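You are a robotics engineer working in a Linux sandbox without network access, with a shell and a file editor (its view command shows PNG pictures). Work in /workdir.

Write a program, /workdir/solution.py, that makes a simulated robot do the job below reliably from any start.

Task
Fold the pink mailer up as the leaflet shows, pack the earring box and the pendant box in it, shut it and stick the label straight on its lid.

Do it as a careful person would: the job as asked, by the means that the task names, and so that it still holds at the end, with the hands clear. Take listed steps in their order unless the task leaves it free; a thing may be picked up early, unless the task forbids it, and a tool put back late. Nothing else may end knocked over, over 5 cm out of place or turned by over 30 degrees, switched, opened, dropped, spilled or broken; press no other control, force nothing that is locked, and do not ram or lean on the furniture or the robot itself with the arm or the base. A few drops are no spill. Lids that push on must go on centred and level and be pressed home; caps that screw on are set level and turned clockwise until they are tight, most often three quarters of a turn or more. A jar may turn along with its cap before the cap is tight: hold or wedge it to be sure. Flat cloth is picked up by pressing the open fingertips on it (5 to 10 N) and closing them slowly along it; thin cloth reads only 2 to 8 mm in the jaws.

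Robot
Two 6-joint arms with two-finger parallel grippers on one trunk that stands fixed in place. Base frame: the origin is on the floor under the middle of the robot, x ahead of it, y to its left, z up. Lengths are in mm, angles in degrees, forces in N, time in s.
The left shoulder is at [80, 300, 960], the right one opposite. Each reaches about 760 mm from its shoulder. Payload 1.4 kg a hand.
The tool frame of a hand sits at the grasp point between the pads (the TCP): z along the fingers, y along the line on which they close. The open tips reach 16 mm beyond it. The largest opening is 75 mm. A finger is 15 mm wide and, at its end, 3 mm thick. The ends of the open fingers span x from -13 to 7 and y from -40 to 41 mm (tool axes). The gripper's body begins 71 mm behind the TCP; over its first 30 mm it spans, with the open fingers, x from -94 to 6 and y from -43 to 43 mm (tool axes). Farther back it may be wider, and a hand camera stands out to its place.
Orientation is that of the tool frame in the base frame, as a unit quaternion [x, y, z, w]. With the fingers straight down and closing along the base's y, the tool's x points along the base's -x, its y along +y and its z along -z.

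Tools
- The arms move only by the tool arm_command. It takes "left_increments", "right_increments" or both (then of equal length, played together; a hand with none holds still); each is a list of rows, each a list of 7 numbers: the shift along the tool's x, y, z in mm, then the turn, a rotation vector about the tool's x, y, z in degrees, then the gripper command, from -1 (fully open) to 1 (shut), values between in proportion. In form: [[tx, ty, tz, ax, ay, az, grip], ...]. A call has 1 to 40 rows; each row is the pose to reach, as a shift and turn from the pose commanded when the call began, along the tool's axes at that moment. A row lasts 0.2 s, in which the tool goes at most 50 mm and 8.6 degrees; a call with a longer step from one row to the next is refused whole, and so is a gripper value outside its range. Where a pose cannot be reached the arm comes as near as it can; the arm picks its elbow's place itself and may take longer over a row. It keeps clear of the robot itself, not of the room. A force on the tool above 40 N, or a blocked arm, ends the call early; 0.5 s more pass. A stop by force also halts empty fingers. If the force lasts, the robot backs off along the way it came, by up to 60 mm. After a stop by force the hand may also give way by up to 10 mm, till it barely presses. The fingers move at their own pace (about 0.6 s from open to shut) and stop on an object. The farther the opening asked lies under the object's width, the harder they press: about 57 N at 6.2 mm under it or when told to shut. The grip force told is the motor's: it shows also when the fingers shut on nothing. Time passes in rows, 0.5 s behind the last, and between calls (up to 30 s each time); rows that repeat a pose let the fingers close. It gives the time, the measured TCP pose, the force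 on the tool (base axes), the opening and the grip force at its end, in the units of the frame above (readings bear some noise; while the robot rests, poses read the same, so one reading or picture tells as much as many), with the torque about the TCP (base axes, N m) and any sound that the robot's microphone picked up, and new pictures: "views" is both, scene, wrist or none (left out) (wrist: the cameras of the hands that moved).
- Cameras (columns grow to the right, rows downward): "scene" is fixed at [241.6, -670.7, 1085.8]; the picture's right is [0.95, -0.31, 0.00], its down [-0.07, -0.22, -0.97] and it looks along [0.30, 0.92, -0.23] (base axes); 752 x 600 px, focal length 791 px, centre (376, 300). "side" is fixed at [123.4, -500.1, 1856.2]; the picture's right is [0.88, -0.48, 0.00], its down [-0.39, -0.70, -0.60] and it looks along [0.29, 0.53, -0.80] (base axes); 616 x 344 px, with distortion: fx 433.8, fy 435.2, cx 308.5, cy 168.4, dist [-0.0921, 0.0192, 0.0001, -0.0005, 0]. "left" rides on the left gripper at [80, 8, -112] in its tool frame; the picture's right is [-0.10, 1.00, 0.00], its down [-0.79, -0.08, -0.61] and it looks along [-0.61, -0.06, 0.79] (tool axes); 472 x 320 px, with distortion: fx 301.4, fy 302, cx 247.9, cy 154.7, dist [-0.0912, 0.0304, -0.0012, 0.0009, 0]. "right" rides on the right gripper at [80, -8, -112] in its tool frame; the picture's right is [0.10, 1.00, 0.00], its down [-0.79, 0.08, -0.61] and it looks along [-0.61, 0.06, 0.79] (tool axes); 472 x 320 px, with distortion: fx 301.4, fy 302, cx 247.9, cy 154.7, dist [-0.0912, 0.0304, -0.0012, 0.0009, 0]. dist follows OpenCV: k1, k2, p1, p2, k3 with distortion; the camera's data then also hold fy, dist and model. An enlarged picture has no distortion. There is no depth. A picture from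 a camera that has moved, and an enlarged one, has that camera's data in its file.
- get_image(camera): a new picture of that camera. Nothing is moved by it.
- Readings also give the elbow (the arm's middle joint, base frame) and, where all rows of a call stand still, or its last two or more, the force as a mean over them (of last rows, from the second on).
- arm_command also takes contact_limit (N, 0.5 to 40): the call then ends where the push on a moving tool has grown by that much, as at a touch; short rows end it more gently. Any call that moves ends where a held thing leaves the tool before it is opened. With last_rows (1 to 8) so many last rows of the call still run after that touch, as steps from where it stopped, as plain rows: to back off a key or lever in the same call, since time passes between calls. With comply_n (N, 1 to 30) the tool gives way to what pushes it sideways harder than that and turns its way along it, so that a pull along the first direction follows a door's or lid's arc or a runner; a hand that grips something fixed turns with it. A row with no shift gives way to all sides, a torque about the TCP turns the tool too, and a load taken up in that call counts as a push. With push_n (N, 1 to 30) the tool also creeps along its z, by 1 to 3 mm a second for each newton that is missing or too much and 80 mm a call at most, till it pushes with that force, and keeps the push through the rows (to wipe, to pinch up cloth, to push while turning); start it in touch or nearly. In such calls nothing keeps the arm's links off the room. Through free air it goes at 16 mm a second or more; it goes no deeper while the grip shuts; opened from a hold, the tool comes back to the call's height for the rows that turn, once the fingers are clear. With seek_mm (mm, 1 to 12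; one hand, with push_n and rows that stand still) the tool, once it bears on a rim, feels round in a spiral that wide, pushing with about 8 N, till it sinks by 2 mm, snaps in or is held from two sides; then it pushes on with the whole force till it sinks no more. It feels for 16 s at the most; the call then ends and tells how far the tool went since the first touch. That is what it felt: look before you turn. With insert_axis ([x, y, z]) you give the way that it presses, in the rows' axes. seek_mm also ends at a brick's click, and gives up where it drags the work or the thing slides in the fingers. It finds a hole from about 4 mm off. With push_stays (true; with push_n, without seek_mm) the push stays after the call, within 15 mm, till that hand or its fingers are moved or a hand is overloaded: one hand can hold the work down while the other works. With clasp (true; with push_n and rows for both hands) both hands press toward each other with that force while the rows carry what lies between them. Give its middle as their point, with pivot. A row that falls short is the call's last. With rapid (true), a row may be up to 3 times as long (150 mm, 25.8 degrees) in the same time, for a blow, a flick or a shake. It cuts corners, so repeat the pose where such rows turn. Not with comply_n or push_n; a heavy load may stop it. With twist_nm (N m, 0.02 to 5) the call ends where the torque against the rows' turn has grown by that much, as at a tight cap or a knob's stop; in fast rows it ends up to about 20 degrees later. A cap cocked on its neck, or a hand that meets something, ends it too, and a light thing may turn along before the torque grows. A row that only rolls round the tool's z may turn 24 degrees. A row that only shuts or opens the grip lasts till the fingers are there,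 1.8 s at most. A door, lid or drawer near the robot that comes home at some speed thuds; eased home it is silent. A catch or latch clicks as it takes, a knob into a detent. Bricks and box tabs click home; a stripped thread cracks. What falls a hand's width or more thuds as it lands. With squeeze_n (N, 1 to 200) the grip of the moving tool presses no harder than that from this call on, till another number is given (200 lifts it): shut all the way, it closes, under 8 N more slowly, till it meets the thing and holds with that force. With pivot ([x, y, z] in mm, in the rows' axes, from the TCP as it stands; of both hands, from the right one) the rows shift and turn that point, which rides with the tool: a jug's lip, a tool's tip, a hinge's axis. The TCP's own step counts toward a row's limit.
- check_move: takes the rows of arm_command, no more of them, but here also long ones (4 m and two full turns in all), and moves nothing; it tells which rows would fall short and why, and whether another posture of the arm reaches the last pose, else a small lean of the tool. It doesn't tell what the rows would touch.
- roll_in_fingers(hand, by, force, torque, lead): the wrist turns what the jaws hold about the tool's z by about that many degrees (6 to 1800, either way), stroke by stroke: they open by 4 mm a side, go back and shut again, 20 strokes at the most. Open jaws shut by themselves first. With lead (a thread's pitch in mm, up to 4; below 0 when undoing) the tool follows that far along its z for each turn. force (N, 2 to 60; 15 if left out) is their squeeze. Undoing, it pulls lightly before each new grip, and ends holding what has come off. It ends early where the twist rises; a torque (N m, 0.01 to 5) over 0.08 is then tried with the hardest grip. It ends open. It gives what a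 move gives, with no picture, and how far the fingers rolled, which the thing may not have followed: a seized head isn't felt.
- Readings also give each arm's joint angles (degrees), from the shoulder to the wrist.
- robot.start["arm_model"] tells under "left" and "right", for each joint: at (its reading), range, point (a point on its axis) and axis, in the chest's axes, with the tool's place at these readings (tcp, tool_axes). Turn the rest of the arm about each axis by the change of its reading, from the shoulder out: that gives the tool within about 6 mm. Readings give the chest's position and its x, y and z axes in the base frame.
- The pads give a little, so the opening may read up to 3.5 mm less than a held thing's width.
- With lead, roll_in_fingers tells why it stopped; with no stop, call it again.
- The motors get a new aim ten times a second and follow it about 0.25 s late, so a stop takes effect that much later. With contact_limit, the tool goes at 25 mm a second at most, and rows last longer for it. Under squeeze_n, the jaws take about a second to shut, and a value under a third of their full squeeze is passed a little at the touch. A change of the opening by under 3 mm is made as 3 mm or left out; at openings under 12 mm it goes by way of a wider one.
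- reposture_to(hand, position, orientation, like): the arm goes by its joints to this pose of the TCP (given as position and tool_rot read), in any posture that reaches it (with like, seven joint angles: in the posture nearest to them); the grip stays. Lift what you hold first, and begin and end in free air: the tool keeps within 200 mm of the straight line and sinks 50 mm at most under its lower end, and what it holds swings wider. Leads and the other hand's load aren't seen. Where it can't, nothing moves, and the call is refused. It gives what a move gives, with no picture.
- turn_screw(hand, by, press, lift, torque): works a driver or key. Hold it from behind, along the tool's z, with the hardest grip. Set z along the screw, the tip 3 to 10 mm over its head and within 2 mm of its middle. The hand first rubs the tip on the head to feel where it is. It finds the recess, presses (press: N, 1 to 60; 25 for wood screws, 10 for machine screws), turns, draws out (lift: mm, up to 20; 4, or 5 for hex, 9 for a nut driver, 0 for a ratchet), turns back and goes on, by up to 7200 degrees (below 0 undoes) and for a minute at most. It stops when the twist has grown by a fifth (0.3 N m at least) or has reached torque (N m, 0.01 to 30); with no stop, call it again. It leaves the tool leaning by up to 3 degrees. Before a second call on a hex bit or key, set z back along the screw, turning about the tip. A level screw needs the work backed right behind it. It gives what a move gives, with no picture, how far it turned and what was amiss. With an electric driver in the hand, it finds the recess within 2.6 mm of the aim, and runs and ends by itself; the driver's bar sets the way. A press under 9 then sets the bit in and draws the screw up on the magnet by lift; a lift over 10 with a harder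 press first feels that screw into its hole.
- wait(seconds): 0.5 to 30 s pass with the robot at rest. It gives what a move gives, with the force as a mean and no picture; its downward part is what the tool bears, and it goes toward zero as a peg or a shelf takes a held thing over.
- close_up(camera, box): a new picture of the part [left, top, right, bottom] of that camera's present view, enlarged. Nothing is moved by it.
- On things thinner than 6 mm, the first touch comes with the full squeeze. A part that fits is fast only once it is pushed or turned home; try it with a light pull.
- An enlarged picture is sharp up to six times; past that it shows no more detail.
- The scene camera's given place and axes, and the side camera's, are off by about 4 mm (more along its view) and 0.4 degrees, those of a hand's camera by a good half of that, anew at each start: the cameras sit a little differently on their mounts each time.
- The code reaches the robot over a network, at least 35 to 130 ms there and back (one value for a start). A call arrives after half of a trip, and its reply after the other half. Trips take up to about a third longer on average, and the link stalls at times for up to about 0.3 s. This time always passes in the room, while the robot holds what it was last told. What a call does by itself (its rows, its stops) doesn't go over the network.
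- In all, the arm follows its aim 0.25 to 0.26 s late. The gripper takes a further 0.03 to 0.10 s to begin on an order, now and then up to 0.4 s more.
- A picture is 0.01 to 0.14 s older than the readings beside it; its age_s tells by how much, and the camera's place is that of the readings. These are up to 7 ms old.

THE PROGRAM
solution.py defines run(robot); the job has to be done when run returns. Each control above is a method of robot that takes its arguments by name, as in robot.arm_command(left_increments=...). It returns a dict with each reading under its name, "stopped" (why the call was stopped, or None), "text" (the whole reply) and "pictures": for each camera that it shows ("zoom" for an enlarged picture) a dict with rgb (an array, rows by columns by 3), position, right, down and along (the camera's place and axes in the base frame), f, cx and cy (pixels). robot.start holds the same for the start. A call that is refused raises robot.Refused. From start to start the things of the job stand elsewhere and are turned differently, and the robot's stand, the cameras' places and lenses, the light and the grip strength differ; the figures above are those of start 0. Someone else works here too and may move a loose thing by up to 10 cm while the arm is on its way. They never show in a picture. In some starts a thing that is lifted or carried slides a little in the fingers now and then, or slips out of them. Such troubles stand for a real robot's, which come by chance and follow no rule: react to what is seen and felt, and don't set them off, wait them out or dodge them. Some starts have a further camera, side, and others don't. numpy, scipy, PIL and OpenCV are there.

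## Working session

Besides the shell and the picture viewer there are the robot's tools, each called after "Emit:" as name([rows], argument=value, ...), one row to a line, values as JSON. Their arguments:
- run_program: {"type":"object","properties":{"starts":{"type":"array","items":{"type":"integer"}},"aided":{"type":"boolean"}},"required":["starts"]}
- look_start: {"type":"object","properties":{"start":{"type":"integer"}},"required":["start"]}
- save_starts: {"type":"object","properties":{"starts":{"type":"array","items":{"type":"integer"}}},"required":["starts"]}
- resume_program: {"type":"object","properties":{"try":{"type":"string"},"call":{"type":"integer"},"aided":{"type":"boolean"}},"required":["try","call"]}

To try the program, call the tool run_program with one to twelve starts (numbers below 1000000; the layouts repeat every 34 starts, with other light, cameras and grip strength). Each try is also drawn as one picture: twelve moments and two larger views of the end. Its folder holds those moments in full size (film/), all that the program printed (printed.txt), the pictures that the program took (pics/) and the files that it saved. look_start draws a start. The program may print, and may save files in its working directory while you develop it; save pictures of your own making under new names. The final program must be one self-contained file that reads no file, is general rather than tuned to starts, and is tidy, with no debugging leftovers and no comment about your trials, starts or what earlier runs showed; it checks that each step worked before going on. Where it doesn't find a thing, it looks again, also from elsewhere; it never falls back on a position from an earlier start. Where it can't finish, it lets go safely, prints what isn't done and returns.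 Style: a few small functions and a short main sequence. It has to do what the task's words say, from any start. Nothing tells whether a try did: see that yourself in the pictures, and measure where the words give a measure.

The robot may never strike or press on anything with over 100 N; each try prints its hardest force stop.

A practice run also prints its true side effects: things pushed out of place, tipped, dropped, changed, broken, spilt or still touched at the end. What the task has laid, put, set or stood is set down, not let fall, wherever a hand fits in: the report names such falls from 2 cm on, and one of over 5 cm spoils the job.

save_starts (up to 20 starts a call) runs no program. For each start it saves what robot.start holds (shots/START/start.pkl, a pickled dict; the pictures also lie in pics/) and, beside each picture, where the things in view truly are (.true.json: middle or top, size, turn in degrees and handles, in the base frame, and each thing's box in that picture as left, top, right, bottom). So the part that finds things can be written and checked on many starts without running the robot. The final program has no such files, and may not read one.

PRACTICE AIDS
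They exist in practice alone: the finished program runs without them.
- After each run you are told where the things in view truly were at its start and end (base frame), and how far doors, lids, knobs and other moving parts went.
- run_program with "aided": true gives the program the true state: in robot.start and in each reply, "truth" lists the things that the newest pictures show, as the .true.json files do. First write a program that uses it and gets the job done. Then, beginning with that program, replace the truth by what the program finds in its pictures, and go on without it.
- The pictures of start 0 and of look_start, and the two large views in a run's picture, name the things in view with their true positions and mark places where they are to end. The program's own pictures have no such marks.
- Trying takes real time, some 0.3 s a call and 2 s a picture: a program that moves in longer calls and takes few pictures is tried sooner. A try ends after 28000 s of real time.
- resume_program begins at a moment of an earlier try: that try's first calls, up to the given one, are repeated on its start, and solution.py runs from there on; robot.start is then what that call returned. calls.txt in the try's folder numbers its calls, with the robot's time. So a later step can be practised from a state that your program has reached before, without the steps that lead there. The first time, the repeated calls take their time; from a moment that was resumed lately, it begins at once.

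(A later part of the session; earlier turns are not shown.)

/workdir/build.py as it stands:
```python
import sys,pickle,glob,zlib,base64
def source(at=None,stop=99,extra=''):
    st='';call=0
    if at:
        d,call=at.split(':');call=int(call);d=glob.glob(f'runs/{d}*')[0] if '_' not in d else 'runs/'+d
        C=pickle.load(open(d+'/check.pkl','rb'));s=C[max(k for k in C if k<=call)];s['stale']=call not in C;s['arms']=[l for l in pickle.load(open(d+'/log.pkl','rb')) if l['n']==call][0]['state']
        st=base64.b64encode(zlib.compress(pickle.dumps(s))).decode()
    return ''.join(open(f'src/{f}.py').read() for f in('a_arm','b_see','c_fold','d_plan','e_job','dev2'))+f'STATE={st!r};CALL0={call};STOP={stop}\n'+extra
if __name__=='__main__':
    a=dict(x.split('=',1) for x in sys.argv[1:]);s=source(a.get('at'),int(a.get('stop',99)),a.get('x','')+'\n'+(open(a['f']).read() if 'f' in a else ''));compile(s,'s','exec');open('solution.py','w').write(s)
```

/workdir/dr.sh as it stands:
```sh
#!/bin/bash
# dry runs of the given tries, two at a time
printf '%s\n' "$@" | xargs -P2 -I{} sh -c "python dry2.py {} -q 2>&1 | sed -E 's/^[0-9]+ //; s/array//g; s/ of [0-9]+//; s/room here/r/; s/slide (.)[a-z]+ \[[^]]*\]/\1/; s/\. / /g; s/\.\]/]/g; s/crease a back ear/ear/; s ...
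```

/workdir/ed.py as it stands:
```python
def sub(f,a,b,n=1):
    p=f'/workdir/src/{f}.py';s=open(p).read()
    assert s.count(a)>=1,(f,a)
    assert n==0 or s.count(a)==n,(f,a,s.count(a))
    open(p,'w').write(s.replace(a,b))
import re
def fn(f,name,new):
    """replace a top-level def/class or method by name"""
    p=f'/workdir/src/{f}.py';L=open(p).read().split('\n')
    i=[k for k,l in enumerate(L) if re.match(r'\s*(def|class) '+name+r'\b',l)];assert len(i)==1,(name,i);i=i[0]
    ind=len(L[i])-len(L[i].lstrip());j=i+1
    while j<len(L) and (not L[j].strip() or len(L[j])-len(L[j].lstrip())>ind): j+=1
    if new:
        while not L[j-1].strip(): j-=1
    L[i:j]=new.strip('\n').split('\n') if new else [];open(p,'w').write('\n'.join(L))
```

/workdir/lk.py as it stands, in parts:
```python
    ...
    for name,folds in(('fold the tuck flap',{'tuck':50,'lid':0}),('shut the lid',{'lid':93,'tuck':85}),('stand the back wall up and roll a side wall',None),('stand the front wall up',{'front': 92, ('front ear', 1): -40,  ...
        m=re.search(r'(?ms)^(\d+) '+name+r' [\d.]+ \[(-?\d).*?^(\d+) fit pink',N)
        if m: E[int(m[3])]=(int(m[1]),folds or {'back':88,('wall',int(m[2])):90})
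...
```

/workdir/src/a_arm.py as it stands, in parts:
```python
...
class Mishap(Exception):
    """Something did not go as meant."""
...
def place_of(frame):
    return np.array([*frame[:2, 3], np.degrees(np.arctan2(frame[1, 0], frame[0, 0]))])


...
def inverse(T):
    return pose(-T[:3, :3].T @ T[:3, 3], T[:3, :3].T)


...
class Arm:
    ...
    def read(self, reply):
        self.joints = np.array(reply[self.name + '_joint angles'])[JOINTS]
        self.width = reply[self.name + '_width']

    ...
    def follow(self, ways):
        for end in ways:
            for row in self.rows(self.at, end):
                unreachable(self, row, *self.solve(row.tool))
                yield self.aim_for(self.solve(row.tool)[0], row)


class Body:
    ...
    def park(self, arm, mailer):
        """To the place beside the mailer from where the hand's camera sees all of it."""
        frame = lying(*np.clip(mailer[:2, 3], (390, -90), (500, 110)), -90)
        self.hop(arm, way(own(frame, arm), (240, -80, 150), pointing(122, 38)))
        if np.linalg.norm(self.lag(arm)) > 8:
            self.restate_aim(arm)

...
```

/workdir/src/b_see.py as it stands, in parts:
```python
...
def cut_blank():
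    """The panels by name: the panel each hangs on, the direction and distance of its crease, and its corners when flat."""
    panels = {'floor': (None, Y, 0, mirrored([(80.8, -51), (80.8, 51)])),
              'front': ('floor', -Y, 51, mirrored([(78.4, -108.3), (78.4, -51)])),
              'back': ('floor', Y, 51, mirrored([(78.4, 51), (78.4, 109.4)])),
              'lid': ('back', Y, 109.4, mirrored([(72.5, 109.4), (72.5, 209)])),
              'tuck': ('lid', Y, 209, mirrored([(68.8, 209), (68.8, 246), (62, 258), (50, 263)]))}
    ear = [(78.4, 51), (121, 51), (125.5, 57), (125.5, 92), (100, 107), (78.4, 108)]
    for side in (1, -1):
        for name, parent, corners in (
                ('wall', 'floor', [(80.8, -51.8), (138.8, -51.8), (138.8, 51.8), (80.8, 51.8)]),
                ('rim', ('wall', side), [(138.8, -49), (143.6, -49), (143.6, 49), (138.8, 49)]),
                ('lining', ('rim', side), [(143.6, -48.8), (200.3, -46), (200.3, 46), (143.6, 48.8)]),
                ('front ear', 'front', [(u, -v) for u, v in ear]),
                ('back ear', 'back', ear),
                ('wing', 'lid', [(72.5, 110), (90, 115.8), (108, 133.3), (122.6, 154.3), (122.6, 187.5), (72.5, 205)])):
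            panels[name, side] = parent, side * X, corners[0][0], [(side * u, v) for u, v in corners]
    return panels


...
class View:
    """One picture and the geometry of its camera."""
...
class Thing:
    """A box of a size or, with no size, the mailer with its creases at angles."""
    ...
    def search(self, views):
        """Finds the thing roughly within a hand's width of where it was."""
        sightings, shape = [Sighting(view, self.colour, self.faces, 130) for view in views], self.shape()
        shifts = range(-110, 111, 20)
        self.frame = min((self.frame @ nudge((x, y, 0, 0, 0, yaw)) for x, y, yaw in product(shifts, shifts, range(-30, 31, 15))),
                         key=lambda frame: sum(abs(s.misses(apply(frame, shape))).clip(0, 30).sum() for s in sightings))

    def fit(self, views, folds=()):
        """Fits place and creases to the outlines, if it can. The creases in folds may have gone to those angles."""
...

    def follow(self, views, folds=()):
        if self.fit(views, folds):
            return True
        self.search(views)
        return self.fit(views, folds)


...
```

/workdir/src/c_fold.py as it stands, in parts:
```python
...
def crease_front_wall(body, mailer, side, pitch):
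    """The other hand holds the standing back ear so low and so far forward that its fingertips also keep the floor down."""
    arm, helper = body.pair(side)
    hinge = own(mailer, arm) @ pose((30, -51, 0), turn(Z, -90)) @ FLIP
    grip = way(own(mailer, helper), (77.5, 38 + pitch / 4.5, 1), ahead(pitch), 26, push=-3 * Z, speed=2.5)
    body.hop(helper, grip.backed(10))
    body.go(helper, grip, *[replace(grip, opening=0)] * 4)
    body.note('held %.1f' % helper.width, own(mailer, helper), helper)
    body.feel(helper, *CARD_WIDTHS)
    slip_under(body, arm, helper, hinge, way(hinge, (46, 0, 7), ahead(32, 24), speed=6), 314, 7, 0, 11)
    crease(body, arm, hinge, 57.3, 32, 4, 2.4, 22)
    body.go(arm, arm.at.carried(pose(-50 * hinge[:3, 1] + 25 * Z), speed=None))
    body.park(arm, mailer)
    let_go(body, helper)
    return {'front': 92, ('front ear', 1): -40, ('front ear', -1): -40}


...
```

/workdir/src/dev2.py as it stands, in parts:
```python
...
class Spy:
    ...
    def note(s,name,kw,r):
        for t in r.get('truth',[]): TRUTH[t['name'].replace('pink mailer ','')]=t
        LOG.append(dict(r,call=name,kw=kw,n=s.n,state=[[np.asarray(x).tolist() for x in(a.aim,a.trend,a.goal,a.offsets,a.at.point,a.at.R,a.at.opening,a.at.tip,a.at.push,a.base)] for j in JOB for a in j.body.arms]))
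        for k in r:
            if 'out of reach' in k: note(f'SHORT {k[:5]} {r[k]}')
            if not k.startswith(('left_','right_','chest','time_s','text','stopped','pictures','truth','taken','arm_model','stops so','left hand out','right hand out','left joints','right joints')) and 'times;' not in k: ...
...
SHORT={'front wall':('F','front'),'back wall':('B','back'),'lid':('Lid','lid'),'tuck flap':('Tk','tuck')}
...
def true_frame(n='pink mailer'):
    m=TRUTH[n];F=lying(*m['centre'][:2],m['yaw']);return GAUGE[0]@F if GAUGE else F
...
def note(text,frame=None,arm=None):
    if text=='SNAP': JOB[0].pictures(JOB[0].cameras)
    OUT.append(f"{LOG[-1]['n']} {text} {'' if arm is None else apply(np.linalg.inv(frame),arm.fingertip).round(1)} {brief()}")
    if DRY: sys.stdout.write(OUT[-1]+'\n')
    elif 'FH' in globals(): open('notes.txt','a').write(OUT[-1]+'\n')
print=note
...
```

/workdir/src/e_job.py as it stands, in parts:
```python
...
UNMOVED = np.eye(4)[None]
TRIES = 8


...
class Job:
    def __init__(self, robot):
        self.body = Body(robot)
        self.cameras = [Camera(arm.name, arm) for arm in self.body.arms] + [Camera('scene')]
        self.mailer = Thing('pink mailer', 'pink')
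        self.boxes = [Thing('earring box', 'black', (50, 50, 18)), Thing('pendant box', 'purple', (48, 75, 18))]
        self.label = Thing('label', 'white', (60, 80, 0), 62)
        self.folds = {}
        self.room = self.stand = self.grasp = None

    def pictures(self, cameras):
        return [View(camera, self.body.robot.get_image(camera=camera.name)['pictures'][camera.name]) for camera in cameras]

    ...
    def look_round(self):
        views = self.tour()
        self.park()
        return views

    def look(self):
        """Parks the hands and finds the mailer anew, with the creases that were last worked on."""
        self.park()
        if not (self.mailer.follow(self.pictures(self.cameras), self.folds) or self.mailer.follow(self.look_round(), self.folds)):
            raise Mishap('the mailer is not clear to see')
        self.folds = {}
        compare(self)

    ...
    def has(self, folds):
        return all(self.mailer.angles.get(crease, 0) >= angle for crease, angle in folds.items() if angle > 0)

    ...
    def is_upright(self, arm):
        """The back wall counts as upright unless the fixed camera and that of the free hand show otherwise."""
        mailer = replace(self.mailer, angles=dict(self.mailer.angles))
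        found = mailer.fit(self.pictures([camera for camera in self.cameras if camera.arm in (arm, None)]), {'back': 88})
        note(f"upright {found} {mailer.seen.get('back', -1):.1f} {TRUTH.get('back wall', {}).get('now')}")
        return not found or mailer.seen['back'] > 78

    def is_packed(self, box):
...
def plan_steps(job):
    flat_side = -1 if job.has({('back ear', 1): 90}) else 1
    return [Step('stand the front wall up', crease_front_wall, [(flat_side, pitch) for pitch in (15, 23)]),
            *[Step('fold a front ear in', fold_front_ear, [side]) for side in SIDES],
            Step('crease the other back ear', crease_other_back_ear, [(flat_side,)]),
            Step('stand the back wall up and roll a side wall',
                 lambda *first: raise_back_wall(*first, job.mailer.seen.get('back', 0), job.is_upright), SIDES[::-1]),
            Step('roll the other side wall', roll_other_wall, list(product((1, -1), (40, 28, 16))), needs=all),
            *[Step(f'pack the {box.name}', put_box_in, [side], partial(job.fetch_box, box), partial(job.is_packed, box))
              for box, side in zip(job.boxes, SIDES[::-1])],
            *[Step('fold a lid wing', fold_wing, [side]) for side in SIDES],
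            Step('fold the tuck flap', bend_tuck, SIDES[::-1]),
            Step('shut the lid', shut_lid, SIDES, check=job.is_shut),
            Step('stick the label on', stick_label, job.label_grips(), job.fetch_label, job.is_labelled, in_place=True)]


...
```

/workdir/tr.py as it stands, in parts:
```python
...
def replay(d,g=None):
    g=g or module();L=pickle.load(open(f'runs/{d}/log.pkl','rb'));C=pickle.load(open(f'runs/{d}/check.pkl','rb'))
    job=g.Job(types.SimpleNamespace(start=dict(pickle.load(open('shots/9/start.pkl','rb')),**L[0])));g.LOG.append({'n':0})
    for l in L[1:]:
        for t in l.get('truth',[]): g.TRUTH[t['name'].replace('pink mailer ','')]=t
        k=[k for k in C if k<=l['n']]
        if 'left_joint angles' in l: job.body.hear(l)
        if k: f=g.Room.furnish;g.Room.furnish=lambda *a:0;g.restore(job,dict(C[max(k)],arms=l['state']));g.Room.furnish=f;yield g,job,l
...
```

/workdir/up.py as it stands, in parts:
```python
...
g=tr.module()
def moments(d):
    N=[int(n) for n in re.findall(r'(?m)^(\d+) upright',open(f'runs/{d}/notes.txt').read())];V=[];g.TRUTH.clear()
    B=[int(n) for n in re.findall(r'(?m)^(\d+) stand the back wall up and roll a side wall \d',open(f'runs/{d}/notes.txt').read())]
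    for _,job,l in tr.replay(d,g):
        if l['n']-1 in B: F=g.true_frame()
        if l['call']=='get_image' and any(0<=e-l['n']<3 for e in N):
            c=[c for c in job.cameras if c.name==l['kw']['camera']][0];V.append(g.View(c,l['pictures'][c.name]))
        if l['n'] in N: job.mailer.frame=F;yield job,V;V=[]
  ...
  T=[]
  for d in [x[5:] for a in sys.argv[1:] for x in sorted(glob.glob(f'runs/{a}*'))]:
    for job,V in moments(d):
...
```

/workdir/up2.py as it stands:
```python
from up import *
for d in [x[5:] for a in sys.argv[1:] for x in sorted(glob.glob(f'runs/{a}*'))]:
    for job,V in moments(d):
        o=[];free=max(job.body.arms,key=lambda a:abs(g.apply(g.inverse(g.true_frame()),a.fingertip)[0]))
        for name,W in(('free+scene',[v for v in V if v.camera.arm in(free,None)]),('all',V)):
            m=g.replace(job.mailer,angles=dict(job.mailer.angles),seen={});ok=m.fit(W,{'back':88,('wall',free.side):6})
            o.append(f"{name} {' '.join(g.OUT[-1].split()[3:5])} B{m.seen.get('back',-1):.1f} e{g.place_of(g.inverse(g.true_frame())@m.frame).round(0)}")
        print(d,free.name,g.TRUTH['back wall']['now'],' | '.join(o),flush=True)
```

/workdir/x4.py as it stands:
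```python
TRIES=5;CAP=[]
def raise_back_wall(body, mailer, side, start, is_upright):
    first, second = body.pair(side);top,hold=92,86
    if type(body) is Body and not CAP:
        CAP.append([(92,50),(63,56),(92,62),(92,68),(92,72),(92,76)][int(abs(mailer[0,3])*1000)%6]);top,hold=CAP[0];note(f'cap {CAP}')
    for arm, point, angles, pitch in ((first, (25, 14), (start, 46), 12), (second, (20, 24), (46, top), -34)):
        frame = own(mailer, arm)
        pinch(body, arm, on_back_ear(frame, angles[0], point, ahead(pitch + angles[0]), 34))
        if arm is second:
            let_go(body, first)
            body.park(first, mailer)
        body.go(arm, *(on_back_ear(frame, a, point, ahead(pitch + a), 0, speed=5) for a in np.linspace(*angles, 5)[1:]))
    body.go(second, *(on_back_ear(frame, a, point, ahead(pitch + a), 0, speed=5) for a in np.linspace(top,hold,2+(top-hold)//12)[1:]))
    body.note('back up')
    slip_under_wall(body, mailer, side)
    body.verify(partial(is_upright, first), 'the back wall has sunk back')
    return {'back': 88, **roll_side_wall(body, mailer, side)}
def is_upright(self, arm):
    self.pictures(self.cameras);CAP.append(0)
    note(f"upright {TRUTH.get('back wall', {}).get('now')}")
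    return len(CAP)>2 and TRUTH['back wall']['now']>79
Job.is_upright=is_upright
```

```bash
cd /workdir && for d in runs/116_*; do echo "$d: $(sed -n '/ cap /,$p' $d/notes.txt | grep -E 'cap|upright|fit pink|side wall:|DONE|GAVE' | sed 's/stand the back wall up and roll a side wall//; s/fit pink/f/; s/ M[0-9,-]*//; s/the back wall has sunk back//' | cut -d' ' -f2- | tr -s ' ' | tr '\n' '|' | cut -c1-300)"; done; python up2.py 116
```

```text
runs/116_start232: cap [(92, 50)] |upright 49.3 |: |f 600 328 B39|f 600 320 |f 1441 493 |f 1652 516 |upright 86.4 |f 600 0 |f 600 0 |DONE |
runs/116_start234: cap [(63, 56)] |upright 55.6 |: |f 600 194 B23|f 600 192 |f 1328 236 |upright 86.8 |f 600 22 |f 600 34 |DONE |
runs/116_start235: cap [(63, 56)] |upright 57.3 |: |f 600 227 B25 rBE97|f 600 231 |f 1337 357 |upright 86.9 |f 600 4 lW-1|f 600 5 |DONE |
runs/116_start236: cap [(92, 62)] |upright 61.2 |: |f 600 303 B34|f 600 305 |f 1635 526 |f 1624 513 |: the mailer is not clear to see |f 600 298 |f 600 300 |f 1637 506 |upright 87.4 |f 600 0 |f 600 0 B89|DONE |
runs/116_start237: cap [(92, 72)] |upright 73.4 |: |f 600 238 B33 lO1 lT-0 lI-0 rBE92|f 600 249 |f 1297 412 |f 1365 416 |upright 87.4 |f 600 3 |f 600 3 |f 600 0 |DONE |
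runs/116_start238: cap [(92, 50)] |upright 50.3 |: |f 600 265 B39|f 600 278 |f 1486 506 |f 1268 483 |: the mailer is not clear to see |f 600 274 |f 600 279 |f 1434 458 |f 1217 437 |: the mailer is not clear to see |f 600 284 |f 600 291 |f 1446 480 |f 1229 451 |: the mailer is not clear to see |f 600 270 |f 600 275 |f 
runs/116_start239: cap [(92, 50)] |upright 49.5 |: |f 600 260 B38|f 600 259 |f 1544 442 |upright 85.6 |f 600 0 |f 600 1 B89|DONE |
runs/116_start240: cap [(92, 72)] |upright 72.3 |: |f 600 355 B33 lO0 lT-0 lI2 rBE94|f 600 255 |f 1525 421 |upright 86.9 |f 600 2 |f 600 8 B89|DONE |
runs/116_start241: cap [(92, 50)] |upright 49.6 |: |f 600 412 B37|f 600 446 |f 1315 571 |f 1524 608 |: the mailer is not clear to see |f 600 410 |f 600 405 |f 1302 583 |f 1515 645 |: the mailer is not clear to see |f 600 412 |f 600 457 |f 1318 564 |f 1520 595 |: the mailer is not clear to see |f 600 418 |f 600 465 |f 
runs/116_start242: cap [(92, 76)] |upright 75.7 |: |f 600 260 F87 B34 lBE97 rO1 rT1 rI1|f 600 264 |f 1304 555 |f 1303 554 |: the mailer is not clear to see |f 600 259 |f 600 259 |f 1318 542 |f 1315 543 |: the mailer is not clear to see |f 600 259 |f 600 258 |f 1295 543 |f 1293 543 |: the mailer is not clear to see |f 
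runs/116_start243: cap [(92, 62)] |upright 61.8 |: |f 600 257 B34|f 600 250 |f 1427 457 |f 1438 471 |: the mailer is not clear to see |f 600 263 |f 600 259 |f 1211 503 |f 1425 497 |: the mailer is not clear to see |f 600 260 |f 600 253 |f 1423 465 |f 1436 480 |: the mailer is not clear to see |f 600 263 |f 600 254 |f 
runs/116_start244: cap [(92, 72)] |upright 72.6 |: |f 600 147 B33 lO0 lT-0 rBE94|upright 87.1 |f 600 1 |f 600 3 B89|DONE |
116_start232 left 49.3 free+scene 400 0 B49.7 e[ 0.  1. -0.] | all 600 25 B49.7 e[0. 1. 0.]
116_start232 right 86.4 free+scene 291 6 B87.5 e[-2.  1.  1.] | all 491 6 B87.4 e[-1.  1. -0.]
116_start234 left 55.6 free+scene 400 18 B55.9 e[-0. -1.  1.] | all 600 41 B56.0 e[-0. -0.  1.]
116_start234 right 86.8 free+scene 400 44 B87.8 e[ 0. -0.  1.] | all 600 44 B87.8 e[ 1. -0. -0.]
116_start235 left 57.3 free+scene 400 13 B57.5 e[ 0.  0. -1.] | all 600 23 B57.5 e[ 0.  0. -0.]
116_start235 left 86.9 free+scene 400 23 B87.5 e[1. 0. 0.] | all 600 24 B87.6 e[2. 1. 0.]
116_start236 left 61.2 free+scene 400 18 B61.5 e[-1. -0.  1.] | all 600 65 B61.3 e[-1. -0.  0.]
116_start236 right 87.4 free+scene 319 1 B86.0 e[-4.  2.  1.] | all 519 0 B87.1 e[-1. -0. -1.]
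116_start237 left 73.4 free+scene 400 54 B73.9 e[-1.  0. -1.] | all 600 174 B-1.0 e[ 1. -7.  5.]
116_start237 left 87.4 free+scene 400 0 B87.2 e[ 0.  1. -0.] | all 600 6 B87.2 e[ 0.  1. -0.]
116_start238 left 50.3 free+scene 361 12 B50.1 e[ 1. -0.  1.] | all 561 39 B50.1 e[ 1. -0.  1.]
116_start239 left 49.5 free+scene 400 12 B49.8 e[-0. -1.  1.] | all 600 38 B49.8 e[-0. -1.  1.]
116_start239 left 85.6 free+scene 400 33 B86.8 e[-0.  1. -0.] | all 600 33 B86.7 e[-0.  0. -0.]
116_start240 left 72.3 free+scene 400 26 B72.9 e[-0.  1. -2.] | all 600 33 B73.2 e[ 0.  2. -2.]
116_start240 right 86.9 free+scene 248 11 B87.2 e[-1.  1. -1.] | all 448 10 B87.0 e[-1.  1. -1.]
116_start241 left 49.6 free+scene 400 96 B49.5 e[-2. -3.  0.] | all 600 107 B49.6 e[-2. -2.  1.]
116_start242 right 75.7 free+scene 265 12 B76.6 e[-1.  1.  0.] | all 465 28 B76.4 e[-1. -0.  1.]
116_start243 left 61.8 free+scene 400 7 B62.2 e[-1.  1.  1.] | all 600 68 B62.2 e[-1.  1.  1.]
116_start244 left 72.6 free+scene 400 10 B72.4 e[-1.  0.  0.] | all 600 23 B72.5 e[-1.  1.  0.]
116_start244 right 87.1 free+scene 400 39 B87.4 e[-0.  1.  1.] | all 600 74 B87.5 e[-0.  1.  0.]
```

```bash
cd /workdir && python - <<'EOF'
from ed import *
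sub('b_see',"{'floor': (None, Y, 0, mirrored","{'floor': (None, -Y, -51, mirrored")
sub('b_see',"""    def follow(self, views, folds=()):
        if self.fit(views, folds):
            return True
        self.search(views)
        return self.fit(views, folds)
""","""    def follow(self, views, guesses=((),)):
        if any(self.fit(views, folds) for folds in guesses):
            return True
        self.search(views)
        return any(self.fit(views, folds) for folds in guesses)
""")
sub('e_job','''        """Parks the hands and finds the mailer anew, with the creases that were last worked on."""
        self.park()
        if not (self.mailer.follow(self.pictures(self.cameras), self.folds) or self.mailer.follow(self.look_round(), self.folds)):
            raise Mishap('the mailer is not clear to see')
        self.folds = {}
''','''        """Parks the hands and finds the mailer anew, with the creases that were last worked on. A loose back wall may have rocked it."""
        self.park()
        loose = 'back' in {**self.mailer.angles, **self.folds} and not self.has({'back': 88})
        guesses = [self.folds] + [ROCKED_BACK] * loose
        if not (self.mailer.follow(self.pictures(self.cameras), guesses) or self.mailer.follow(self.look_round(), guesses)):
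            raise Mishap('the mailer is not clear to see')
        self.mailer.angles.pop('floor', None)
        self.folds = {}
''')
sub('e_job',"TRIES = 8\n","ROCKED_BACK = {'floor': 33, 'back': 33}\nTRIES = 8\n")
fn('e_job','is_upright','''    def is_upright(self, arm):
        """The back wall counts as upright unless the fixed camera and that of the hand under a side wall show otherwise."""
        mailer = replace(self.mailer, angles=dict(self.mailer.angles))
        views = self.pictures([camera for camera in self.cameras if camera.arm in (arm, None)])
        found = mailer.fit(views, {'back': 88, ('wall', arm.side): 6})
        note(f"upright {found} {mailer.seen.get('back', -1):.1f} {TRUTH.get('back wall', {}).get('now')}")
        return not found or mailer.seen['back'] > 81

    def back_slope(self):
        return self.mailer.seen.get('back', 0) - self.mailer.seen.get('floor', 0)
''') if False else None
sub('e_job','''the fixed camera and that of the free hand show otherwise."""''','''the fixed camera and that of the hand under a side wall show otherwise."""''')
sub('e_job',"""        found = mailer.fit(self.pictures([camera for camera in self.cameras if camera.arm in (arm, None)]), {'back': 88})
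""","""        views = self.pictures([camera for camera in self.cameras if camera.arm in (arm, None)])
        found = mailer.fit(views, {'back': 88, ('wall', arm.side): 6})
""")
sub('e_job',"""mailer.seen['back'] > 78
""","""mailer.seen['back'] > 81

    def back_slope(self):
        return self.mailer.seen.get('back', 0) - self.mailer.seen.get('floor', 0)
""")
sub('e_job',"job.mailer.seen.get('back', 0), job.is_upright","job.back_slope(), job.is_upright")
EOF
cat > up3.py <<'EOF'
from up import *
for d in [x[5:] for a in sys.argv[1:] for x in sorted(glob.glob(f'runs/{a}*'))]:
    N=open(f'runs/{d}/notes.txt').read();m=re.search(r'(?ms)^(\d+) stand the back wall up and roll a side wall [\d.]+ \[(-?\d).*?^(\d+) fit pink',N);V={};g.TRUTH.clear()
    for _,job,l in tr.replay(d,g):
        if l['n']==int(m[1]): F=g.true_frame();A=dict(job.mailer.angles)
        if l['call']=='get_image' and 0<=int(m[3])-l['n']<3:
            c=[c for c in job.cameras if c.name==l['kw']['camera']][0];V[c.name]=g.View(c,l['pictures'][c.name])
        if l['n']==int(m[3]):
            t=g.Thing('pink mailer','pink',frame=F,angles=A);k=len(g.OUT);ok=t.follow(list(V.values()),[{'back':44,('wall',int(m[2])):45},g.ROCKED_BACK])
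            print(d,ok,[' '.join(o.split()[3:5]) for o in g.OUT[k:]],'B%.0f F%.0f'%(t.seen.get('back',-1),t.seen.get('floor',-1)),g.TRUTH['back wall']['now'],g.TRUTH['pink mailer']['centre'][2],g.place_of(g.inverse(g.true_frame())@t.frame).round(),flush=True);break
EOF
python up3.py 116; sed -n '/ cap /,$p' runs/116_start236/notes.txt | cut -c1-140 | head -20; python ns.py 116 | cut -c1-260
```

```text
116_start232 True ['600 328', '600 39'] B39 F39 38.6 773.0 [ -1. -12.   0.]
116_start234 True ['600 194', '600 10'] B23 F23 22.7 761.0 [ 1. -5.  0.]
116_start235 True ['600 227', '600 22'] B24 F24 25.0 762.0 [-0. -4. -0.]
116_start236 True ['600 303', '600 29'] B34 F34 34.3 769.0 [ -2. -10.   0.]
116_start237 True ['600 241', '600 55'] B33 F33 32.7 768.0 [ 1. -9.  1.]
116_start238 True ['600 265', '600 13'] B39 F39 38.6 773.0 [  1. -11.   1.]
116_start239 True ['600 260', '600 9'] B37 F37 37.5 772.0 [ -1. -12.   1.]
116_start240 True ['600 359', '600 20'] B33 F32 32.7 768.0 [-0. -8. -0.]
116_start241 True ['600 447', '600 58'] B37 F37 36.7 771.0 [  0. -13.   1.]
116_start242 True ['600 260', '600 4'] B34 F34 33.8 769.0 [ 1. -9.  1.]
116_start243 True ['600 258', '600 28'] B33 F33 33.7 769.0 [-0. -8.  1.]
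116_start244 True ['600 147'] B0 F-1 32.6 768.0 [ 1. -7.  1.]
278 cap [(92, 62)]  
288 back up  B59 rBE89 M427,-2,-80
292 under [110.1  -6.5   9.3] M417,-6,-80
295 upright 61.2  
295 stand the back wall up and roll a side wall: the back wall has sunk back  
306 fit pink 600 303  B34 M426,-4,-80
306 fit pink 600 305  
321 fit pink 1635 526  
321 fit pink 1624 513  
321 stand the back wall up and roll a side wall: the mailer is not clear to see  
332 fit pink 600 298  
332 fit pink 600 300  
347 fit pink 1637 506  
347 err [ 1.2 -8.2  0.7] F~106/91 B~0/34  
347 stand the back wall up and roll a side wall 0.00 [1]  
357 back up  B86 lBE94 M416,-6,-83
361 under [111.8 -10.    5.7] lBE91 rO8 rT5 rI4 M416,-5,-80
364 upright 87.4  
365 roll  rO88 rT100 rI13
368 pinched 6.2  rT76 rI104 M415,-10,-81
== 116_start232 47 calibrated 0.96 | 51 put the pendant box aside: the left fingers stand 36.4 mm apart | 204 stand the back wall up and roll a side wall: the back wall has sunk back | 230 err [0.7 -11.1 0.6] F~102/91 B~0/39 | 285 DONE
== 116_start234 47 calibrated 0.97 | 207 stand the back wall up and roll a side wall: the back wall has sunk back | 233 err [0.5 -4. 0.2] F~82/90 B~-0/23 | 296 DONE
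== 116_start235 47 calibrated 0.94 | 55 unreachable left [577. 460. 850.] [-17. 64. 34. 64. 85. -16.] 1 | 194 stand the back wall up and roll a side wall: the back wall has sunk back | 220 err [-0.1 -4.2 -0.1] B~-0/25 | 279 DONE
== 116_start236 47 calibrated 0.94 | 65 crease a back ear: the ear slipped off the fingertip | 68 SHORT left row 6 (row 6: the arm would meet the other arm; short by 6.0 mm and 0.0 degr | 76 err [-2.6 -0.9 0.3] | 81 crease a back ear: the ear slipped off the f
== 116_start237 47 calibrated 0.97 | 219 stand the back wall up and roll a side wall: the back wall has sunk back | 245 err [0.3 -7.6 0.4] F~105/89 B~0/33 | 318 DONE
== 116_start238 47 calibrated 0.95 | 124 err [2.5 1.5 0.1] | 138 err [2.5 -0. 0.6] | 152 err [2.5 0.8 -0.] | 190 stand the back wall up and roll a side wall: the back wall has sunk back | 216 stand the back wall up and roll a side wall: the mailer is not clear
== 116_start239 47 calibrated 0.95 | 191 stand the back wall up and roll a side wall: the back wall has sunk back | 217 err [0.3 -10.7 1.] F~111/91 B~0/38 | 276 DONE
== 116_start240 47 calibrated 0.94 | 202 stand the back wall up and roll a side wall: the back wall has sunk back | 228 err [1.9 -6.7 0.1] F~105/89 B~0/33 | 291 DONE
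== 116_start241 47 calibrated 0.88 | 142 err [-0.9 -2.5 0.3] | 194 stand the back wall up and roll a side wall: the back wall has sunk back | 212 unreachable left [400. 155. 1000.] [21. 31. 57. 83. 92. 14.] 0 | 220 stand the back wall up and roll a side wall: 
== 116_start242 47 calibrated 0.95 | 73 crease a back ear: the ear slipped off the fingertip | 205 stand the back wall up and roll a side wall: the back wall has sunk back | 231 stand the back wall up and roll a side wall: the mailer is not clear to see | 257 
== 116_start243 47 calibrated 0.96 | 190 stand the back wall up and roll a side wall: the back wall has sunk back | 216 stand the back wall up and roll a side wall: the mailer is not clear to see | 242 stand the back wall up and roll a side wall: the mailer is
== 116_start244 47 calibrated 0.98 | 203 stand the back wall up and roll a side wall: the back wall has sunk back | 214 err [1.2 -7.4 0.8] F~105/90 B~0/33 | 273 DONE
```

```bash
cd /workdir && sed -n '1,/ cap /p' runs/116_start236/notes.txt | grep -v "fit \|spot\|arc \|err " | cut -c1-150 | head -60; sed -n '8,18p' runs/116_start232/notes.txt | cut -c1-140
```

```text
0 go  
47 calibrated 0.94  
49 aside pendant box here 0.36 best 0.03 [ 545  320 -130]  
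51 gripped [ 2.1 -0.9 -1.3] 
52 box 46.8  
53 box 46.8  
60 crease a back ear 0.00 [1, 22, 1, 1, 25, 36, 42]  
64 edge [45.6 -2.9 -0.9] 
65 pried [10.6  0.  20.8] rBE3
65 crease a back ear: the ear slipped off the fingertip  
68 SHORT left  row 6 (row 6: the arm would meet the other arm; short by 6.0 mm and 0.0 degrees)  
76 crease a back ear 0.00 [-1, 22, 1, 1, 25, 36, 42]  
80 edge [44.4 -5.5 -0.8] 
81 pried [11.5  1.4 29.2] 
81 crease a back ear: the ear slipped off the fingertip  
92 crease a back ear 0.00 [1, 22, 1, 1, -20, 36, 42]  
96 edge [46.5 -2.6 -1.4] 
97 pried [33.5 -1.6 31.4] rBE46
104 flat [-35.4  -6.1   3.3] rBE172
112 stand the front wall up 0.00 [-1, 23]  
114 held 0.1 [76.6 40.6  0.4] rBE90 M456,22,-76
114 stand the front wall up: the right fingers stand 0.1 mm apart  
125 stand the front wall up 0.00 [-1, 23]  
127 held 0.0 [78.1 39.7  0.3] 
127 stand the front wall up: the right fingers stand 0.0 mm apart  
138 stand the front wall up 0.00 [-1, 23]  
140 held 0.1 [77.3 39.3 -0.1] 
140 stand the front wall up: the right fingers stand 0.1 mm apart  
151 room here 0.77 best 0.00 of 777  
151 slide left [459.  39. -76.] [414.  24. -91.]  
164 stand the front wall up 0.03 [-1, 23]  
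166 held 0.6 [79.2 40.3  0.5] 
170 under [50.9 -1.3  9.4] F5 B3 rBE97 rO6 rW5 M415,24,-94
170 stand the front wall up: the right fingers stand 0.2 mm apart  
181 room here 1.69 best 0.00 of 1000  
181 slide right [419.  27. -96.] [419.  27. -91.]  
193 stand the front wall up 0.03 [-1, 15]  
195 held 0.7 [80.2 37.4  0.4] 
199 under [51.  -0.6  8.4] F6 rBE98 rO6 rW4 M422,24,-93
204 flat [-49.4  -1.1  18.8] F154 lFE-33 rFE-33
215 fold a front ear in 0.00 [1]  
220 flat 5.0  F90 rFE172
229 fold a front ear in 0.00 [-1]  
234 flat 4.6  lFE172
239 astray: [-0.5 -0.5 -8.2]  lFE91
240 now [ 0.8 -0.3 -2.6]  
244 crease the other back ear 0.00 [-1]  
250 under [41.   2.2  5.7] lBE18
255 flat [-34.   -5.1   3.8] lBE172
265 room here 0.77 best 0.00 of 1000  
265 slide right [426.  27. -94.] [426.  -3. -79.]  
278 stand the back wall up and roll a side wall 0.00 [-1]  
278 cap [(92, 62)]  
47 spot label 0.74  
47 fit labe 1376 259  
49 fit pend 200 0  M393,-98,-83
49 aside pendant box here 0.78 best 0.14 [ 315  340 -150]  
51 gripped [0.9 2.6 0.1] 
51 put the pendant box aside: the left fingers stand 36.4 mm apart  
62 fit pink 600 17  
62 err [-0.4 -1.  -0. ]   
64 fit pend 0 0  
64 fit pend 148 0  
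64 aside pendant box here 0.79 best 0.11 [ 315  340 -150]  
```

```bash
cd /workdir && cat runs/{099,10?,11?}_*/notes.txt | grep -E "^[0-9]+ held [0-9.]+ \[" | awk '{print $3}' | sort -n | uniq -c | tr '\n' ' '; echo; grep -E "fingers stand 0\.[0-9]" runs/{099,10?,11?}_*/notes.txt | cut -c6-120; python tr.py 116_start236 112 116 | cut -c1-150;python tr.py 116_start236 139 141 | cut -c1-150; python tr.py 116_start236 165 171 | cut -c1-150;  python tr.py 116_start236 194 200 | cut -c1-150; python tr.py 116_start236 182 185 | cut -c1-150
```

```text
      2 0.0       2 0.1       1 0.3      23 0.6      35 0.7      32 0.8      14 0.9       7 1.0       3 1.1 
099_start18/notes.txt:225 pack the pendant box: the left fingers stand 0.0 mm apart  
099_start31/notes.txt:52 put the earring box aside: the left fingers stand 0.0 mm apart  
100_start56/notes.txt:82 stand the front wall up: the left fingers stand 0.0 mm apart  
101_start38/notes.txt:264 pack the earring box: the left fingers stand 0.0 mm apart  
108_start79/notes.txt:219 roll the other side wall: the left fingers stand 0.0 mm apart  lT96 lI84 M370,93,-88
112_start220/notes.txt:59 put the earring box aside: the left fingers stand 0.0 mm apart  
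116_start236/notes.txt:114 stand the front wall up: the right fingers stand 0.1 mm apart  
116_start236/notes.txt:127 stand the front wall up: the right fingers stand 0.0 mm apart  
116_start236/notes.txt:140 stand the front wall up: the right fingers stand 0.1 mm apart  
116_start236/notes.txt:170 stand the front wall up: the right fingers stand 0.2 mm apart  
112 get  
113 arm r[77.5 40.6 10.3] want[77. 43. 11.] w25.1 g0.1 f[ 1. -0.  2.]  
114 arm r[75.7 39.2  0.4] want[77. 42.  1.] w0.1 g53.1 f[ 1. -3.  7.] rBE90 M456,22,-76 
115 arm l[-254.4  -22.2  156.8] want[-253.  -23.  150.] w30.1 g0.0 f[2. 2. 0.]  
116 arm l[-266.3  -35.9  179.7] want[-266.  -36.  174.] w30.1 g0.1 f[ 2. -0. -3.]  
139 arm r[76.5 41.4 12.6] want[76. 42. 11.] w26.0 g0.0 f[ 1. -1.  2.]  
140 arm r[76.  37.1 -0.1] want[76. 41.  1.] w0.1 g55.4 f[ 1. -3.  7.]  
141 arm l[-249.6  -20.6  153.8] want[-251.  -20.  150.] w30.5 g0.1 f[-1. -2.  0.]  
165 arm r[77.3 40.5 11.2] want[76. 42. 11.] w26.0 g0.0 f[2. 1. 2.]  
166 arm r[75.6 38.2  0.5] want[74. 41.  1.] w0.6 g54.8 f[ 2. -1.  6.] M413,24,-91 
167 arm l[ -35.3 -130.6   11.9] want[ -33. -129.    7.] w0.0 g38.5 f[0. 2. 3.]  
168 arm r[76.5 39.1 28.6] want[78. 36. 28.] w0.4 g54.3 f[ 2. -5.  1.] M418,27,-90 
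169 arm l[ -29.4 -106.7   11.8] want[ -29. -105.    7.] w0.0 g39.0 f[-1. -2.  2.]  
170 arm r[75.9 37.3  1.3] want[72. 43.  1.] w0.2 g55.1 f[-1.  2.  8.] F5 B3 rBE97 rO6 rW5 M415,24,-94 
171 arm l[ -27.6 -123.7    2.2] want[ -23. -108.    7.] w29.9 g0.2 f[ 0. -3.  1.] rW2 M419,25,-96 
194 arm r[76.9 40.6 11.5] want[76. 42. 11.] w25.9 g0.0 f[ 1. -0.  2.]  
195 arm r[76.4 37.4  0.4] want[74. 41.  1.] w0.7 g54.9 f[ 3. -4.  6.]  
196 arm l[ -32.4 -129.7   10.2] want[ -31. -128.    7.] w0.0 g40.6 f[-1.  1.  4.]  
197 arm r[76.8 38.6 28.7] want[77. 37. 28.] w0.7 g55.0 f[ 3. -6.  1.] rBE86 M424,28,-90 
198 arm l[ -30.2 -106.8   11. ] want[ -31. -105.    7.] w0.0 g41.2 f[-0. -3.  1.]  
199 arm r[75.5 37.2  1.5] want[71. 41.  1.] w0.7 g54.5 f[-1.  3.  9.] F6 rBE98 rO6 rW4 M422,24,-93 
200 arm l[-28.7 -86.4  44.2] want[-26. -83.  43.] w0.0 g40.6 f[ 0. -3. -4.] F50 M425,26,-95 
182 arm l[-389.2 -162.5  206.1] want[-390. -163.  200.] w0.0 g40.9 f[ 3. -3. -1.]  
183 arm r[76.6 60.5 73.9] want[75. 63. 75.] w47.0 g0.0 f[1. 0. 2.]  
184 arm r[77.5 80.7 12.6] want[80. 79. 11.] w1.1 g55.7 f[ 3. -3.  1.] M419,28,-95 
185 arm r[78.  80.2 12.8] want[77. 81. 12.] w1.1 g55.4 f[ 3. -4.  2.] M419,27,-91 
```

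```bash
cd /workdir && python - <<'EOF'
import glob,re,numpy as np
R=[]
for f in sorted(glob.glob('runs/099_*/notes.txt')+glob.glob('runs/1??_*/notes.txt')):
    for m in re.finditer(r'(?m)^\d+ stand the front wall up [\d.]+ \[(-?\d), (\d+)\].*\n(?:.*(?:SHORT|unreach).*\n)*\d+ held ([\d.]+) \[(.*?)\].*\n((?:.*\n){1,9})',open(f).read()):
        u,v,z=map(float,m[4].split());fl=re.search(r'flat \[(.*?)\]',m[5]);F=re.findall(r'\bF(\d+)',m[5]);bad=re.search(r'front wall up: (.*)',m[5])
        R.append((int(m[2]),v,int(m[1]),float(m[3]),max(map(int,F or [0])),f[5:-10],bad[1][:40] if bad else ''))
for p in(15,23):
    r=sorted(x for x in R if x[0]==p);print(p,len(r),np.percentile([x[1] for x in r],[0,10,50,90,100]))
    for x in r[:7]+r[-7:]+[x for x in r[7:-7] if x[6]]: print('  ',*x[1:])
EOF
```

```text
15 95 [36.9  37.98 39.5  40.6  41.9 ]
   36.9 1 0.7 163 110_start68 
   37.3 -1 0.6 162 112_start218 
   37.5 1 0.6 160 110_start81 
   37.5 1 0.7 163 113_start204 
   37.5 1 0.8 158 106_start52 
   37.7 1 0.7 152 116_start242 
   37.8 1 0.8 163 108_start78 
   40.7 -1 0.8 156 101_start51 
   40.7 -1 0.8 163 099_start12 
   40.8 -1 0.9 163 108_start67 
   40.9 1 0.9 163 110_start74 
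   41.0 -1 1.1 164 099_start33 
   41.1 1 0.8 156 106_start61 
   41.9 1 1.0 159 101_start50 
   38.8 1 0.7 10 101_start45 the flap did not go over  
23 7 [40.3  40.42 40.8  41.58 41.7 ]
   40.3 -1 0.6 5 116_start236 the right fingers stand 0.2 mm apart  
   40.5 -1 0.7 164 108_start76 
   40.6 -1 0.1 0 116_start236 the right fingers stand 0.1 mm apart  
   40.8 1 1.0 155 110_start90 
   41.1 -1 0.9 159 108_start92 
   41.5 1 1.0 155 113_start226 
   41.7 -1 0.8 156 112_start212 
   40.3 -1 0.6 5 116_start236 the right fingers stand 0.2 mm apart  
   40.5 -1 0.7 164 108_start76 
   40.6 -1 0.1 0 116_start236 the right fingers stand 0.1 mm apart  
   40.8 1 1.0 155 110_start90 
   41.1 -1 0.9 159 108_start92 
   41.5 1 1.0 155 113_start226 
   41.7 -1 0.8 156 112_start212 
```

```bash
cd /workdir && python - <<'EOF'
from ed import *
sub('c_fold',"38 + pitch / 4.5","36.5 + 0.35 * pitch")
s=open('x4.py').read()
s=s[:s.index('def is_upright')].replace("[(92,50),(63,56),(92,62),(92,68),(92,72),(92,76)]","[(92,50),(63,56),(92,76),(92,86),(92,86),(92,86)]").replace('TRIES=5','TRIES=6')
open('x4.py','w').write(s)
EOF
python build.py f=x4.py && ./dr.sh 116_start232 | tail -3
```

```text
aside pendant 0.78 best 0.14 [315 340 -150]|aside earring 26.57 best 0.14 [575 240 -110]|Traceback (most recent call last):| File "/workdir/dry2.py", line 58, in <module>| if d!='-q': dry(d,'-q' in sys.argv)| ~~~^^^^^^^^^^^^^^^^^^^^| File "/workdir/dry2.py", line 51, in dry| t=time.time();g.run(Fake());print(d,'edge',g.JOB[0].room.edge,'%.0fs'%(time.time()-t))| ~~~~~^^^^^^^^| File "solution.py", line 1620, in run| if k<0 and STOP>=0: CHECK[robot.n]=dict(state(job),step=-1);clear_table(job);k=0| ~~~~~~~~~~~^^^^^| File "solution.py", line 1540, in clear_table| job.insist('find the mailer', job.look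)| ~~~~~~~~~~^^^^^^^^^^^^^^^^^^^^^^^^^^^^^| File "solution.py", line 1508, in insist| return action(*arguments)| File "solution.py", line 1289, in look| if not (self.mailer.follow(self.pictures(self.cameras), guesses) or self.mailer.follow(self.look_round(), guesses)):| ~~~~~~~~~~~~~~~~~~^^^^^^^^^^^^^^^^^^^^^^^^^^^^^^^^^^^^^^| File "/workdir/dry2.py", line 35, in follow| def follow(t,views,folds=()): t.angles.update(folds);return True| ~~~~~~~~~~~~~~~^^^^^^^|ValueError: dictionary update sequence element #0 has length 0; 2 is required
```

```bash
cd /workdir && sed -i 's/def follow(t,views,folds=()): t.angles.update(folds);return True/def follow(t,views,guesses=((),)): t.angles.update(guesses[0]);return True/' dry2.py && ./dr.sh 116_start232 | tail -3 | cut -c1-900; python build.py f=x4.py
```

```text
aside pendant 0.78 best 0.14 [315 340 -150]|aside earring 26.57 best 0.14 [575 240 -110]|ear 0.00 [1, 22, 1, 1, 25, 36, 42]|r 0.28 best 0.00|r [423 -8 -83]|upright False -1.0 None|PEEL 2.25 ('r', ([49.07]), ([-7]), ([168.56]))|DONE|116_start232 edge 240.0 24s
```

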